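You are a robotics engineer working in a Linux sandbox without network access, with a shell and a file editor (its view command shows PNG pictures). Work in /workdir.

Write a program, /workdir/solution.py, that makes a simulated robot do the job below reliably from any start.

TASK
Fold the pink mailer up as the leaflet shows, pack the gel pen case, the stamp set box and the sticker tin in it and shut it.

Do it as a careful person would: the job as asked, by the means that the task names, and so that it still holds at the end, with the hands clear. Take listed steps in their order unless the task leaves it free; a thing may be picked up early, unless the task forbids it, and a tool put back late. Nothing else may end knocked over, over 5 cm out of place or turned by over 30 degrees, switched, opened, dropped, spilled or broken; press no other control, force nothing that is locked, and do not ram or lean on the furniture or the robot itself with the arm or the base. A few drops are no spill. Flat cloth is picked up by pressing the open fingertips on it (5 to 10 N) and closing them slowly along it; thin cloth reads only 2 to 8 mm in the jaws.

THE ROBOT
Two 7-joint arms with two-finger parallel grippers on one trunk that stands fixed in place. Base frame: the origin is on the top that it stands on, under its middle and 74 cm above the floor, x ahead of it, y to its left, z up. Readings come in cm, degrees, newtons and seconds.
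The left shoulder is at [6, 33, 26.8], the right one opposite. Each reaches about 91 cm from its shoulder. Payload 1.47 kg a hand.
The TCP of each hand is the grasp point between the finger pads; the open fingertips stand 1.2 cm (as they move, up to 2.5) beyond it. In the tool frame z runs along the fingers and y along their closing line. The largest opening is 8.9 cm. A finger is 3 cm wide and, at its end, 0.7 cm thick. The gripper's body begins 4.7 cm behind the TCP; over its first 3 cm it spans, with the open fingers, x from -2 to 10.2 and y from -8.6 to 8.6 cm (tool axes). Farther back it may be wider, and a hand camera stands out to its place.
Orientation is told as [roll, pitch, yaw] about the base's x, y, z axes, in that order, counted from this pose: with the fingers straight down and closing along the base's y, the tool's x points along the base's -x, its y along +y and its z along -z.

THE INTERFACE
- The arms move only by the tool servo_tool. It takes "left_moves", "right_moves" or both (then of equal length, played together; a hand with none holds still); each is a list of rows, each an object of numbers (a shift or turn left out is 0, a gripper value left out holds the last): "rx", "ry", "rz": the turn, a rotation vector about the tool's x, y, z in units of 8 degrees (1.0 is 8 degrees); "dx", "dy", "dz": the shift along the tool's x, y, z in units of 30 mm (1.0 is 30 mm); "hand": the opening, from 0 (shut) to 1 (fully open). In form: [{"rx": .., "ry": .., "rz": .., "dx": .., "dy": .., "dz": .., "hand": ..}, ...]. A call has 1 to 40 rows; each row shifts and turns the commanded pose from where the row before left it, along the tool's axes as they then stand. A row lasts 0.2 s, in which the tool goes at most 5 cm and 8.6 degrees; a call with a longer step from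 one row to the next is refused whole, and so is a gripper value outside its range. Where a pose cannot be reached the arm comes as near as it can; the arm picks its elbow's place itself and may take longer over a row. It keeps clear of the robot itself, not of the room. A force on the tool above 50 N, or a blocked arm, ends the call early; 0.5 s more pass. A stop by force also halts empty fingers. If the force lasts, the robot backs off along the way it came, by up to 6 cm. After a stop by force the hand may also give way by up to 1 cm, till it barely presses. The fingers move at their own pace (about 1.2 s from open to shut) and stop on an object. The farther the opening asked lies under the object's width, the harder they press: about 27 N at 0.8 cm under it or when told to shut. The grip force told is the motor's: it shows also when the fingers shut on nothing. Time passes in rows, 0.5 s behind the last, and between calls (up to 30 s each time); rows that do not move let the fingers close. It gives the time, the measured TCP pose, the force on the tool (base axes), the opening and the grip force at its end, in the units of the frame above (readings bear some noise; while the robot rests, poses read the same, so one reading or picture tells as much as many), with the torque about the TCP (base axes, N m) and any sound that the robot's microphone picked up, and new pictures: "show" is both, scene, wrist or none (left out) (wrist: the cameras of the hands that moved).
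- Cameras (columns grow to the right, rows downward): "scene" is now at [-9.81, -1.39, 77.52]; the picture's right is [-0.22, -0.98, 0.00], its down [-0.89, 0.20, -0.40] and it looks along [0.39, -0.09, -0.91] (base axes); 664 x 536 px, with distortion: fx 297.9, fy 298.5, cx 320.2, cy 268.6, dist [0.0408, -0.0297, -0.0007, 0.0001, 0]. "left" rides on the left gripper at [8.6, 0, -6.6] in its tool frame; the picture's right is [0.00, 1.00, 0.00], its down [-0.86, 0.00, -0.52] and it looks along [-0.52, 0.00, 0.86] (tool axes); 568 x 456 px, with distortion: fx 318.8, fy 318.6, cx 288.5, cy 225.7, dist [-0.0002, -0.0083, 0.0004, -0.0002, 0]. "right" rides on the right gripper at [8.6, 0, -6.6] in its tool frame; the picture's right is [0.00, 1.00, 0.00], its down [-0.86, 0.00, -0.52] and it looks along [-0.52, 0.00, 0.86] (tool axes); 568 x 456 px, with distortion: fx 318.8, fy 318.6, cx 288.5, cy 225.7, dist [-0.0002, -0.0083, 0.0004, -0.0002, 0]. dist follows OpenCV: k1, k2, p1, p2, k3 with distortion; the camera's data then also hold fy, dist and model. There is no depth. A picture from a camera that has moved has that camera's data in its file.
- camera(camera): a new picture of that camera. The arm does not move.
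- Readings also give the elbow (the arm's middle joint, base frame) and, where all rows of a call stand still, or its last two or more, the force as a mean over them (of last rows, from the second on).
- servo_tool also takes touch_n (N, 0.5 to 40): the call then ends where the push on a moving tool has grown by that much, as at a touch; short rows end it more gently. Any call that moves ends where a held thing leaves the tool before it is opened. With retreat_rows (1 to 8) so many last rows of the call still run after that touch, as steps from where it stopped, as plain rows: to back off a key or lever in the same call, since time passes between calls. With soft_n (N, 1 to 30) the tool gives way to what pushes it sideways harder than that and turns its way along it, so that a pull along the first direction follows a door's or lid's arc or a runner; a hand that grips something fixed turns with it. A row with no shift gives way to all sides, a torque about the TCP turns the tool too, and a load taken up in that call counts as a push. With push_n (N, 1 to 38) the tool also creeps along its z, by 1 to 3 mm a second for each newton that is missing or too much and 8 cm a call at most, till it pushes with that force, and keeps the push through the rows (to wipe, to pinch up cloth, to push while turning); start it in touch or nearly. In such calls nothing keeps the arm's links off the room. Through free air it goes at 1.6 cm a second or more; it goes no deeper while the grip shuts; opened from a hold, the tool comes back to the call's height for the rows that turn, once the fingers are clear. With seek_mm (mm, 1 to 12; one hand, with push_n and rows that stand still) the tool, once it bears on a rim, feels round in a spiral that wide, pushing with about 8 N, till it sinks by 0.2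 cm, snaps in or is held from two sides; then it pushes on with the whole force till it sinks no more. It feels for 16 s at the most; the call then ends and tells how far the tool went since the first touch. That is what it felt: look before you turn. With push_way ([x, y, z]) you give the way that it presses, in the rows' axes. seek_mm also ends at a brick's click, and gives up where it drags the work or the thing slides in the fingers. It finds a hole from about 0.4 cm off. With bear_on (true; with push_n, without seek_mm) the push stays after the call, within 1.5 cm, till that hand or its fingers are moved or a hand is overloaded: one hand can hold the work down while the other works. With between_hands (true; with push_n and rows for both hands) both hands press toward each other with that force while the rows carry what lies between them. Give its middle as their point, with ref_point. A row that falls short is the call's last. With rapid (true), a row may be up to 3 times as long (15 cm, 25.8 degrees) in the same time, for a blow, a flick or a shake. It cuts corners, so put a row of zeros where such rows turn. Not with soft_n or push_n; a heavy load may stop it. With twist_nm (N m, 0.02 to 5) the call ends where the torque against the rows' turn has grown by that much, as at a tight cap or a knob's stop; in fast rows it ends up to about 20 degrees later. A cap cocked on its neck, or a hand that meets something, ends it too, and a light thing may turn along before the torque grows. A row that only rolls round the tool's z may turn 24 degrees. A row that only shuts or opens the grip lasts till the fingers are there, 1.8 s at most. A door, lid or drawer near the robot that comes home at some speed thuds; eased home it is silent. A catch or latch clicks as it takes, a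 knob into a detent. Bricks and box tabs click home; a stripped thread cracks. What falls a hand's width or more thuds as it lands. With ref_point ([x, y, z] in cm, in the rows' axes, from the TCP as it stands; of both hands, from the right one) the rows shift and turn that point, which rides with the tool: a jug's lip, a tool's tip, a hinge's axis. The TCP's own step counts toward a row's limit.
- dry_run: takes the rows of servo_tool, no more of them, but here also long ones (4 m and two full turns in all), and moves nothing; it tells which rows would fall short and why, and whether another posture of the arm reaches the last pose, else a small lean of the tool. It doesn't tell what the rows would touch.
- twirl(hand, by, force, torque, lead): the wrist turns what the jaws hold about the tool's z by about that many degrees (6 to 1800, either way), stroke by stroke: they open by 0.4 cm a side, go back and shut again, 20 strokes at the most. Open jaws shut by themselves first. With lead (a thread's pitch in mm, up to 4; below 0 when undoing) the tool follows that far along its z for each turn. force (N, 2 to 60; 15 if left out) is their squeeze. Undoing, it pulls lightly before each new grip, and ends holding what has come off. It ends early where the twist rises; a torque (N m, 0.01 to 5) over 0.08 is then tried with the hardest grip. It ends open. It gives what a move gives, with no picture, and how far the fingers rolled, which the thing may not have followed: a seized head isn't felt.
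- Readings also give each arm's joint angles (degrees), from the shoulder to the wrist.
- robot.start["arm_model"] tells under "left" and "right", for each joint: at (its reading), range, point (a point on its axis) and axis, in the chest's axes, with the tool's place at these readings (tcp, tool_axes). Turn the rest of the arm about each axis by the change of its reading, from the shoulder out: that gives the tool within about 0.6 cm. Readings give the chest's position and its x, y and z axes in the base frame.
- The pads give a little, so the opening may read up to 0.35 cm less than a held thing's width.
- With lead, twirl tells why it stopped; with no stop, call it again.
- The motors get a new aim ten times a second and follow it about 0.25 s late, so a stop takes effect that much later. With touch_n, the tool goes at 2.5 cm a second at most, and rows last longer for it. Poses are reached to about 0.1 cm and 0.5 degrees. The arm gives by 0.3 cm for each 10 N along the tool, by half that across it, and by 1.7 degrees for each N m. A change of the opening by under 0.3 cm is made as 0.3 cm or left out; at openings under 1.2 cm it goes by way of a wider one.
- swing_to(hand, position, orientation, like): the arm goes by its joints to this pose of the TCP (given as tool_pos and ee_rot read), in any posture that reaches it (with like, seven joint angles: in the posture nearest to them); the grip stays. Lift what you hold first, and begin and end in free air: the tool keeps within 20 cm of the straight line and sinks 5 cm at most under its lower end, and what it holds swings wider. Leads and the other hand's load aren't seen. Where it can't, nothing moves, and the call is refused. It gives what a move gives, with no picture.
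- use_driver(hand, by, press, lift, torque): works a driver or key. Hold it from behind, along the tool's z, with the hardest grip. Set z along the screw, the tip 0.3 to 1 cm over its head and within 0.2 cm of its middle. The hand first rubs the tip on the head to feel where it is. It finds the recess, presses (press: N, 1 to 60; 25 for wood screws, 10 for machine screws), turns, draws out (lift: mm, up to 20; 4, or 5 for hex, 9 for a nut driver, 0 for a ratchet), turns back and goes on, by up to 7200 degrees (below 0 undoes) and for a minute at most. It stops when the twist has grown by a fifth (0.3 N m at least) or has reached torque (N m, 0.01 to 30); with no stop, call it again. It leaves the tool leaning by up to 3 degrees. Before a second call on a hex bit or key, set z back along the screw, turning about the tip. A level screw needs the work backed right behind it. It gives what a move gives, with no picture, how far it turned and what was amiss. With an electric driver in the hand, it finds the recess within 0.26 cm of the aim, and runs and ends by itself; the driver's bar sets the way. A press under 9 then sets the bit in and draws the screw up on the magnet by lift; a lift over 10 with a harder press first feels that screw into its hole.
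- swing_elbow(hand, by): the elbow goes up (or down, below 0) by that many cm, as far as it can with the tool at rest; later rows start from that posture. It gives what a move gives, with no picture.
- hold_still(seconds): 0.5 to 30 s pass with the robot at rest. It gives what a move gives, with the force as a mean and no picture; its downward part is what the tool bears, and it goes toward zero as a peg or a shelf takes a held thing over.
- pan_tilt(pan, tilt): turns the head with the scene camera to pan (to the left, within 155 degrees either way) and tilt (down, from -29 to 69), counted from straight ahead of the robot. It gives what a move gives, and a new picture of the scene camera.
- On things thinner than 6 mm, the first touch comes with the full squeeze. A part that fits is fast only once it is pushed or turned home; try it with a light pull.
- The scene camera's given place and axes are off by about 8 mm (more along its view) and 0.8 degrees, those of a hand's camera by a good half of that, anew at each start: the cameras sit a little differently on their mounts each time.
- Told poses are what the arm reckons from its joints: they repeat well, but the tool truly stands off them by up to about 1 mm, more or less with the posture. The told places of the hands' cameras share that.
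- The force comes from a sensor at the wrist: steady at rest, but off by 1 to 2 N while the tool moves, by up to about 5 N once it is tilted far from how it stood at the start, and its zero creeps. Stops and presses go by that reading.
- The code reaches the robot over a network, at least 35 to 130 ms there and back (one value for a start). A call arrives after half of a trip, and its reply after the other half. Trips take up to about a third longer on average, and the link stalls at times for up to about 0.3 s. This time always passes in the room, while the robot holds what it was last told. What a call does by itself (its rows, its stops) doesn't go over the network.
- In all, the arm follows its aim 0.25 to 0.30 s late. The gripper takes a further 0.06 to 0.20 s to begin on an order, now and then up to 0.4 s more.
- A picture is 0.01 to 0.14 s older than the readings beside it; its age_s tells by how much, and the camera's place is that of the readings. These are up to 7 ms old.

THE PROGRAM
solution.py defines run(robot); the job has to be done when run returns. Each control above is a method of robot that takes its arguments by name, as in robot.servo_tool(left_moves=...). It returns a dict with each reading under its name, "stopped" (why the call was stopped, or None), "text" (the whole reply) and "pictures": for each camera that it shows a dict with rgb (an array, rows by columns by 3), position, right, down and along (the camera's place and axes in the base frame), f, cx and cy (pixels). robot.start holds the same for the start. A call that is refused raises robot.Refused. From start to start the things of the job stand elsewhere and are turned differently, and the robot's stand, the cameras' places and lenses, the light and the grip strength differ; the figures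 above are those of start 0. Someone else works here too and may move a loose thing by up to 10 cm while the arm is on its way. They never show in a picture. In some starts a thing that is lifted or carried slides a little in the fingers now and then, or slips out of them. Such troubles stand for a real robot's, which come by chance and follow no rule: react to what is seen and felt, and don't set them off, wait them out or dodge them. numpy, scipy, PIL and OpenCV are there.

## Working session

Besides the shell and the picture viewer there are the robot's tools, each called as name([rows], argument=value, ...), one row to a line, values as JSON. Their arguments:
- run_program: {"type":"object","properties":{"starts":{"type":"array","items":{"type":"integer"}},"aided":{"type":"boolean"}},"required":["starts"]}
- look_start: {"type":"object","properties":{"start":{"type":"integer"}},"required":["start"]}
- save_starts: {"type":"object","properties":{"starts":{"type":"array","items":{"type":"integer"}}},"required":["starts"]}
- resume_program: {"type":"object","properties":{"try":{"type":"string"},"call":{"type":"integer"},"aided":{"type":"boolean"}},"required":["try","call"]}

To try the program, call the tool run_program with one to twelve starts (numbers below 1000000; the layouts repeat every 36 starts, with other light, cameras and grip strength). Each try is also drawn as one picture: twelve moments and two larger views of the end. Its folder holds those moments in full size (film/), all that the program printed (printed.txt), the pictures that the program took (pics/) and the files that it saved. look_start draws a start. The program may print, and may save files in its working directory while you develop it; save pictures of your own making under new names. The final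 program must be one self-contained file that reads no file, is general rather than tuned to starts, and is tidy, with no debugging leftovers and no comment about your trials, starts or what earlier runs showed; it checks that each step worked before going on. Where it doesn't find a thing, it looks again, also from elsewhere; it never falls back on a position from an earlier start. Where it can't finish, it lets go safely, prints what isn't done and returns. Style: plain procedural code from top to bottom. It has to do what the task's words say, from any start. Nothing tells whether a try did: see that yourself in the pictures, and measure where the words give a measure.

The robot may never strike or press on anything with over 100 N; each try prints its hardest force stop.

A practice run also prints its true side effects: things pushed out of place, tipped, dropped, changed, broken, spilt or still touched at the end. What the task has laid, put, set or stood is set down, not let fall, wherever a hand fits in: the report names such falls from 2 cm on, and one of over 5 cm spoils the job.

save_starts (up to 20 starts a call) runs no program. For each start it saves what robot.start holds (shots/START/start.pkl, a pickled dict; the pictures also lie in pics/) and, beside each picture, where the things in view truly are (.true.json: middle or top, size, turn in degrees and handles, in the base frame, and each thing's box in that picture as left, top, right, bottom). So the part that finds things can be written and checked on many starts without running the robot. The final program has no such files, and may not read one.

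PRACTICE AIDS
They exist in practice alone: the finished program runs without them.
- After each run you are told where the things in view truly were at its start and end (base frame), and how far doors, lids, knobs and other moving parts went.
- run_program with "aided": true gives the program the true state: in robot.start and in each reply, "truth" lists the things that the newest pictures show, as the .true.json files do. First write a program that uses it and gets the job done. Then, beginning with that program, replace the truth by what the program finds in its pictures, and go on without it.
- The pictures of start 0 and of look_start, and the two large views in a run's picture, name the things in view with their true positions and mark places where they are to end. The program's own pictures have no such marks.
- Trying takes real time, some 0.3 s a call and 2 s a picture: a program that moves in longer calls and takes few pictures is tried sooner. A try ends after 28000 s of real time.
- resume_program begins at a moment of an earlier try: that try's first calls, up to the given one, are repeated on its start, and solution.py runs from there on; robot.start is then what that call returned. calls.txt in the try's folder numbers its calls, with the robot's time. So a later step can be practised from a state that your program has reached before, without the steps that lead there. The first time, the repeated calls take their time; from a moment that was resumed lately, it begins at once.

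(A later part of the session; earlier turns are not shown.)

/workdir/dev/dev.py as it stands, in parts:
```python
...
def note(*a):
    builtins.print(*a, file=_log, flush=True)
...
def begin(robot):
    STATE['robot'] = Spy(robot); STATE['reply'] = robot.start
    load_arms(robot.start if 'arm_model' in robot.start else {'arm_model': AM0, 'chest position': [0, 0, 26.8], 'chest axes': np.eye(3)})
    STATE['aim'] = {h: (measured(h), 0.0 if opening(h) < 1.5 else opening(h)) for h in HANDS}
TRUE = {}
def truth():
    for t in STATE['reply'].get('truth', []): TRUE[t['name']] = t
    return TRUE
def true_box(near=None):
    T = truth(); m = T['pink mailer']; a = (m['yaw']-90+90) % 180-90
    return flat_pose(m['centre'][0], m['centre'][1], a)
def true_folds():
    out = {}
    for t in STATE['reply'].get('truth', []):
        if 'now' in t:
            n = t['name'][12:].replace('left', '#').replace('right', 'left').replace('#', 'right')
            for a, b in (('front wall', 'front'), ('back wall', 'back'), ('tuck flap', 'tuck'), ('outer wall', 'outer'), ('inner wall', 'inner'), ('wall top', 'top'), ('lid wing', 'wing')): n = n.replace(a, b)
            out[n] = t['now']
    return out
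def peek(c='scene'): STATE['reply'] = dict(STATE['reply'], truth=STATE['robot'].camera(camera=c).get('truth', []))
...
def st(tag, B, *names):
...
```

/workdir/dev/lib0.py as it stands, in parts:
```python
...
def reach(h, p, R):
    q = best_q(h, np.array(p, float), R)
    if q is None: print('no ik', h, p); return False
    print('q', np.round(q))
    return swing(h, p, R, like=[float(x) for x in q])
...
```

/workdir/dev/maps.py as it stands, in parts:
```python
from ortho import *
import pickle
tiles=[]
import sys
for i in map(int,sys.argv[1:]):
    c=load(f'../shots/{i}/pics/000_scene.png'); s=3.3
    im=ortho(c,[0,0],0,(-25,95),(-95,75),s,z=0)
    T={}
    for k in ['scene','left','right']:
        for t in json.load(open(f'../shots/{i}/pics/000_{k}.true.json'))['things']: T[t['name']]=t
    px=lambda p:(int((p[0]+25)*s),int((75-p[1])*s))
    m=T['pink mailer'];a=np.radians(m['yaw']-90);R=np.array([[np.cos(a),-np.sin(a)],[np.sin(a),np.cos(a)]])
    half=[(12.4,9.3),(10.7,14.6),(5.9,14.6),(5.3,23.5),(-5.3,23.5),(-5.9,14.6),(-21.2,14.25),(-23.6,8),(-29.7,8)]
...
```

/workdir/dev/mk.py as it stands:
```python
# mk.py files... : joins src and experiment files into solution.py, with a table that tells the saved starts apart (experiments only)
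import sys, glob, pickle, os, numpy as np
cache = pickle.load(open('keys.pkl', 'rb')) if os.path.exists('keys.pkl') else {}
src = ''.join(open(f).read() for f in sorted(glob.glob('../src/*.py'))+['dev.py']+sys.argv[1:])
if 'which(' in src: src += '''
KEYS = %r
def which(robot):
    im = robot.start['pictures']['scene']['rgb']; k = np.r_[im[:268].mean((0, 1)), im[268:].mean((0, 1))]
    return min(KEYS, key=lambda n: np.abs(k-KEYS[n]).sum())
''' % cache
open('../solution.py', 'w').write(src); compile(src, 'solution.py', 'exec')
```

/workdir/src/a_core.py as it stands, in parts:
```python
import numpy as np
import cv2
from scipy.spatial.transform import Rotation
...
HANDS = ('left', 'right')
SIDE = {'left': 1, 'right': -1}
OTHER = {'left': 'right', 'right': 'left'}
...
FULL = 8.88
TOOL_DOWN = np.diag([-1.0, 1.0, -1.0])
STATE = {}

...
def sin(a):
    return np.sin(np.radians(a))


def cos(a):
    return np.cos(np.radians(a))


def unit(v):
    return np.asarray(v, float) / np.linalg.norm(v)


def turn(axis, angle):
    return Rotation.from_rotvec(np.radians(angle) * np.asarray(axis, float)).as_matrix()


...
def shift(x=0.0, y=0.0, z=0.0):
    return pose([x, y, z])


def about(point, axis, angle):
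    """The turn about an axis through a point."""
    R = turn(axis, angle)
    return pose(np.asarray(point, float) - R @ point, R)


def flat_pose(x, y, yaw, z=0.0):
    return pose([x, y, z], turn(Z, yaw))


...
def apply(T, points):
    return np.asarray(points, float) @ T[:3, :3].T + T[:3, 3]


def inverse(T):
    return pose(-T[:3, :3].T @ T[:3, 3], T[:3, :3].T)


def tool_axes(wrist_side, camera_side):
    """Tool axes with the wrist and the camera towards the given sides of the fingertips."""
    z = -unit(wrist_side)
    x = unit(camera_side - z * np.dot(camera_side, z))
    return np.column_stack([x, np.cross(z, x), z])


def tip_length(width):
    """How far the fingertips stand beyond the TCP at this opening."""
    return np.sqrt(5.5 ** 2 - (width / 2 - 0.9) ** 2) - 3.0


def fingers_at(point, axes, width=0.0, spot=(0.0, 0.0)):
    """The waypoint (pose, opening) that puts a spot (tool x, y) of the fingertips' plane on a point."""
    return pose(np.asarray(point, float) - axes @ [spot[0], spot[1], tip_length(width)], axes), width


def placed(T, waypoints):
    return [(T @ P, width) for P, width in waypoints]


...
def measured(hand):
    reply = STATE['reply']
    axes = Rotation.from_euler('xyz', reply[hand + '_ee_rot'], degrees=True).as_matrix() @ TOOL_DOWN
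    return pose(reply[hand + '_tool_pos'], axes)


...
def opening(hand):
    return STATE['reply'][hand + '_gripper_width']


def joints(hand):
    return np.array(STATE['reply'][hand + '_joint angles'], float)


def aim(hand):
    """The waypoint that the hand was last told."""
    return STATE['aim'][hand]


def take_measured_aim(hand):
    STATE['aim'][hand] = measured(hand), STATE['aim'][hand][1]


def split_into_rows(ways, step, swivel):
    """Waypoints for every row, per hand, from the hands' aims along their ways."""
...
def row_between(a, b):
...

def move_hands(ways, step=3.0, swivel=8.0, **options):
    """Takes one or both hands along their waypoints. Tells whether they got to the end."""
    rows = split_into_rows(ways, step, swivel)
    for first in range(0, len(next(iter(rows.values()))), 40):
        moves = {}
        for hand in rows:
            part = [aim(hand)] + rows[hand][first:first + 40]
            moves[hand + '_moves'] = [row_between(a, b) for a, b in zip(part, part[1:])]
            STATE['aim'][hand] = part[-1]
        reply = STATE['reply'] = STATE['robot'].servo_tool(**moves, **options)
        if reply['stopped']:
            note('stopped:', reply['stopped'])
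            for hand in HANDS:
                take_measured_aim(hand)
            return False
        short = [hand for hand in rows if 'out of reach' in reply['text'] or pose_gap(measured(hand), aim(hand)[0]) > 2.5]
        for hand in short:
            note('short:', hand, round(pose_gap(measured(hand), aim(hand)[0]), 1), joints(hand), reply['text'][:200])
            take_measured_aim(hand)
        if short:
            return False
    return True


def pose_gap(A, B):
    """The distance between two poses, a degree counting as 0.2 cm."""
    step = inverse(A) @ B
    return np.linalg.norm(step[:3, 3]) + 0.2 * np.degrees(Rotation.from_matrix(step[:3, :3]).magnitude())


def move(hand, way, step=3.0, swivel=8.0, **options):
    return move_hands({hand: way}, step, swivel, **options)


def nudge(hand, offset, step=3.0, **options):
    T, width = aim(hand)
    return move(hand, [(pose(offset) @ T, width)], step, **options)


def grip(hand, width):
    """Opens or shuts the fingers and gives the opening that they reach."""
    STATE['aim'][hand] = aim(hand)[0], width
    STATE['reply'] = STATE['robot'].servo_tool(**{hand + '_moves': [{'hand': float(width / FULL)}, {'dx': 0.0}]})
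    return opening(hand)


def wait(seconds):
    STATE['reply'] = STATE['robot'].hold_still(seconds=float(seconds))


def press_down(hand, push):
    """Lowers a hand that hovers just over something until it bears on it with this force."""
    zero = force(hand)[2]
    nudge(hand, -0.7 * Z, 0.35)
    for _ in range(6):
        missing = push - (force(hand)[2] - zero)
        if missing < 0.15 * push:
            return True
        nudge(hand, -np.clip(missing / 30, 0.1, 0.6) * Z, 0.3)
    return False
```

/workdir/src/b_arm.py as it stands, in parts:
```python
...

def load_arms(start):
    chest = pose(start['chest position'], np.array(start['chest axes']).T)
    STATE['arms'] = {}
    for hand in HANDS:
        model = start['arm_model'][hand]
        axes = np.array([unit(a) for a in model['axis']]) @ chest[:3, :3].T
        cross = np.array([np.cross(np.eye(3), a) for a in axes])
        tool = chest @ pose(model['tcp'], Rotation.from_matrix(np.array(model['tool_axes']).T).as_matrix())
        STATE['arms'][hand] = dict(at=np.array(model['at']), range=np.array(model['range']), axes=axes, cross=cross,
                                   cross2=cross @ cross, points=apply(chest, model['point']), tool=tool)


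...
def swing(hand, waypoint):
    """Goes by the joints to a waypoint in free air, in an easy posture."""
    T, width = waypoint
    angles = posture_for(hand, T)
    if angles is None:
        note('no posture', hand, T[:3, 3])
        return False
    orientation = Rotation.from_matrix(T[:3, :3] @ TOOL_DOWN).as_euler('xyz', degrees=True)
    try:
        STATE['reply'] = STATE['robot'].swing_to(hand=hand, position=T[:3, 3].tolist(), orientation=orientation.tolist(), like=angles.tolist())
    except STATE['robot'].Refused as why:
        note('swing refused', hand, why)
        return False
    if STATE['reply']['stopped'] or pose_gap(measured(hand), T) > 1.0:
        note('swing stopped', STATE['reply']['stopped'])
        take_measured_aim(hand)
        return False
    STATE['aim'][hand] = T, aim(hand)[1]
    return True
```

```bash
cd /workdir; mkdir -p old; cp -r src old/src1; python3 - <<'E'
s=open('src/a_core.py').read()
s=s.replace("import numpy as np\n","import re\n\nimport numpy as np\n",1)
a=s.index("def move_hands("); b=s.index("def pose_gap(")
s=s[:a]+'''def take_reply(reply):
    STATE['reply'] = reply
    STATE['clicks'] += sum(line.count('click') for line in reply['text'].splitlines() if line.startswith('heard'))
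    return reply


def move_hands(ways, step=3.0, swivel=8.0, carrying=False, resumes=3):
    """Takes one or both hands along their waypoints. Tells whether they got to the end."""
    rows = split_into_rows(ways, step, swivel)
    count = len(next(iter(rows.values())))
    for first in range(0, count, 40):
        moves = {}
        for hand in rows:
            part = [aim(hand)] + rows[hand][first:first + 40]
            moves[hand + '_moves'] = [row_between(a, b) for a, b in zip(part, part[1:])]
            STATE['aim'][hand] = part[-1]
        reply = take_reply(STATE['robot'].servo_tool(**moves))
        if reply['stopped']:
            note('stopped:', reply['stopped'])
            # A stop drops the aims of both hands. One for card that parts from the fingers does no harm.
            row = re.search(r'row (\\d+)', reply['stopped'])
            at = min(first + (int(row.group(1)) if row else 40), count) - 1
            rest = {hand: rows.get(hand, [aim(hand)] * count)[at:] for hand in HANDS}
            for hand in HANDS:
                STATE['aim'][hand] = measured(hand), rest[hand][0][1]
            if carrying or not resumes or 'left the tool' not in reply['stopped']:
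                return False
            return move_hands(rest, step, swivel, resumes=resumes - 1)
        short = [hand for hand in rows if pose_gap(measured(hand), aim(hand)[0]) > 2.5]
        for hand in short:
            note('short:', hand, round(pose_gap(measured(hand), aim(hand)[0]), 1), joints(hand), reply['text'][:200])
            take_measured_aim(hand)
        if short:
            return False
    return True


'''+s[b:]
a=s.index("def grip("); b=s.index("def press_down(")
s=s[:a]+'''def grip(hand, width):
    """Opens or shuts the fingers and gives the opening that they reach."""
    STATE['aim'][hand] = aim(hand)[0], width
    if take_reply(STATE['robot'].servo_tool(**{hand + '_moves': [{'hand': float(width / FULL)}, {'dx': 0.0}]}))['stopped']:
        note('grip stopped', STATE['reply']['stopped'])
        aims = {h: [aim(h)] * 4 for h in HANDS}
        for h in HANDS:
            take_measured_aim(h)
        move_hands(aims)
    return opening(hand)


def wait(seconds):
    take_reply(STATE['robot'].hold_still(seconds=float(seconds)))


'''+s[b:]
s=s.replace("STATE = {}","STATE = {'clicks': 0}")
open('src/a_core.py','w').write(s)
s=open('src/b_arm.py').read()
s=s.replace("STATE['reply'] = STATE['robot'].swing_to(hand=hand, position=T[:3, 3].tolist(), orientation=orientation.tolist(), like=angles.tolist())","take_reply(STATE['robot'].swing_to(hand=hand, position=T[:3, 3].tolist(), orientation=orientation.tolist(), like=angles.tolist()))")
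s+='''def shoulder(hand):
    return STATE['arms'][hand]['points'][0]


def stretch(hand, T):
    """How far the middle of the wrist is from the shoulder, for one pose of the tool or for many."""
    z = T[..., :3, 2]
    line = T[..., :3, 3] - 26.9 * z - shoulder(hand)
    along = np.sum(line * z, axis=-1)
    return np.hypot(along, np.linalg.norm(line - along[..., None] * z, axis=-1) - 7.6)


def wrist_roll(hand, T):
    """How far the camera's side is turned from the way that the arm points."""
    out = T[..., :2, 3] - 26.9 * T[..., :2, 2] - shoulder(hand)[:2]
    return (np.degrees(np.arctan2(T[..., 1, 0], T[..., 0, 0]) - np.arctan2(out[..., 1], out[..., 0])) + 180) % 360 - 180


def eased(hand, waypoint):
    """The waypoint, with the wrist leaning towards the shoulder as far as the arm's length asks."""
    T, width = waypoint
    tips = apply(T, [0, 0, tip_length(width)])
    for _ in range(90):
        if stretch(hand, T) <= LONGEST:
            break
        T = about(tips, unit(np.cross(shoulder(hand) - tips, T[:3, 2])), 0.5) @ T
    return T, width


'''
s=s.replace("def load_arms(start):","SHORTEST, LONGEST = 17.0, 62.0\n\n\ndef load_arms(start):")
open('src/b_arm.py','w').write(s)
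s=open('dev/dev.py').read()
s+='''
import pickle
SHOTS = []
def snap(hand, tag):
    r = STATE['robot'].camera(camera=hand); STATE['reply'] = dict(STATE['reply'], truth=r.get('truth', []))
    keep(r['pictures'][hand], hand, tag); return r['pictures'][hand]
def keep(p, hand, tag):
    p = dict(p); p['png'] = cv2.imencode('.png', p.pop('rgb'))[1].tobytes()
    SHOTS.append(dict(p, hand=hand, tag=tag, truth=STATE['reply'].get('truth', []), folds=true_folds(), aim=dict(STATE['aim']), box=STATE.get('box')))
    with open('shots.pkl', 'ab') as f: pickle.dump(SHOTS[-1], f)
'''
open('dev/dev.py','w').write(s)
E
cat > dev/t.py <<'E'
def finger(s, point, lean=52, back=0.0):
    return fingers_at(np.asarray(point) * [1, s, 1], turn(Z, s * back) @ tool_axes(Z * cos(lean) + s * Y * sin(lean), X))
def survey_pose(hand):
    return fingers_at([38, SIDE[hand] * 36, 45], tool_axes(Z * cos(15) - X * sin(15), X), FULL)
def side_view(s): return finger(s, (7, 16, 22), 25)
def front_view(s): return fingers_at([4, s * 14, 22], tool_axes(Z * cos(10) + s * Y * sin(10), s * Y))
ST = {(34,-19): (42,-20,-5), (68,-44): (62,-44,20), (20,9): (32,-8,0), (37,-55): (42,-48,0), (18,-16): (26,-14,-40), (20,-22): (32,-21,-20), (38,20): (42,-5,0), (34,-48): (42,-37,-10), (44,-57): (50,-54,0), (26,-21): (32,-21,-25), (28,-53): (42,-45,5), (35,-51): (42,-48,-5)}
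def run(robot):
    begin(robot); note('start', joints('left'), joints('right'), measured('left')[:3, 3], measured('right')[:3, 3]); truth()
    for h in HANDS: note(h, swing(h, survey_pose(h)), joints(h), STATE['reply']['time'])
    for h in HANDS: snap(h, 'survey'); truth()
    B = true_box(); S = flat_pose(*ST[min(ST, key=lambda k: np.hypot(*(k - B[:2, 3])))])
    best = None
    for h in HANDS:
        for k in range(4):
            G = fingers_at([0, 0, 0.6], tool_axes(Z, turn(Z, 90 * k) @ X), 7.0)[0]
            c = sum(max(0, stretch(h, T @ G) - 58) + max(0, 24 - stretch(h, T @ G)) + (wrist_roll(h, T @ G) / 90) ** 2 for T in (B, S))
            if best is None or c < best[0]: best = c, h, G
    c, h, G = best; note('drag', h, c)
    ok = swing(h, eased(h, (B @ shift(z=22) @ G, 7.0))); snap(h, 'over'); truth(); B = true_box()
    move(h, [(B @ shift(z=3) @ G, 7.0), (B @ G, 7.0)]); note(press_down(h, 12)); peek(); st('pressed', B)
    P = inverse(B) @ aim(h)[0]
    move(h, [(S @ P, 7.0)], 0.45, 3.0); peek(); st('dragged', S)
    nudge(h, 8 * Z); snap(h, 'low'); truth(); B = true_box()
    move(h, [eased(h, (shift(z=14) @ aim(h)[0], 0))])
    for g in (h, OTHER[h]): note(g, swing(g, eased(g, placed(B, [side_view(SIDE[g])])[0])), joints(g))
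    note(move_hands({g: [(aim(g)[0], 0.0)] * 6 for g in HANDS}))
    for g in HANDS: snap(g, 'side')
    note(move_hands({g: [eased(g, placed(B, [front_view(SIDE[g])])[0])] for g in HANDS}), joints('left'), joints('right'))
    for g in HANDS: snap(g, 'front')
    for g in HANDS: note(swing(g, survey_pose(g)))
    for n in ('gel pen case', 'stamp set box', 'sticker tin'):
        t = TRUE[n]; best = None
        for h in HANDS:
            for e in (0, 180):
                T = fingers_at([*t['centre'][:2], 12], tool_axes(Z, turn(Z, t['yaw'] + e) @ X), 7.0)[0]
                c = max(0, stretch(h, T) - 58) + max(0, 22 - stretch(h, T)) + (wrist_roll(h, T) / 90) ** 2
                if best is None or c < best[0]: best = c, h, T
        c, h, T = best
        ok = swing(h, eased(h, (T, 7.0))); grip(h, 7.0); snap(h, n); note(n, h, round(c, 1), ok, joints(h), STATE['reply']['time'])
        swing(h, survey_pose(h))
E
cd dev; python3 mk.py t.py
```

```text
(no output)
```

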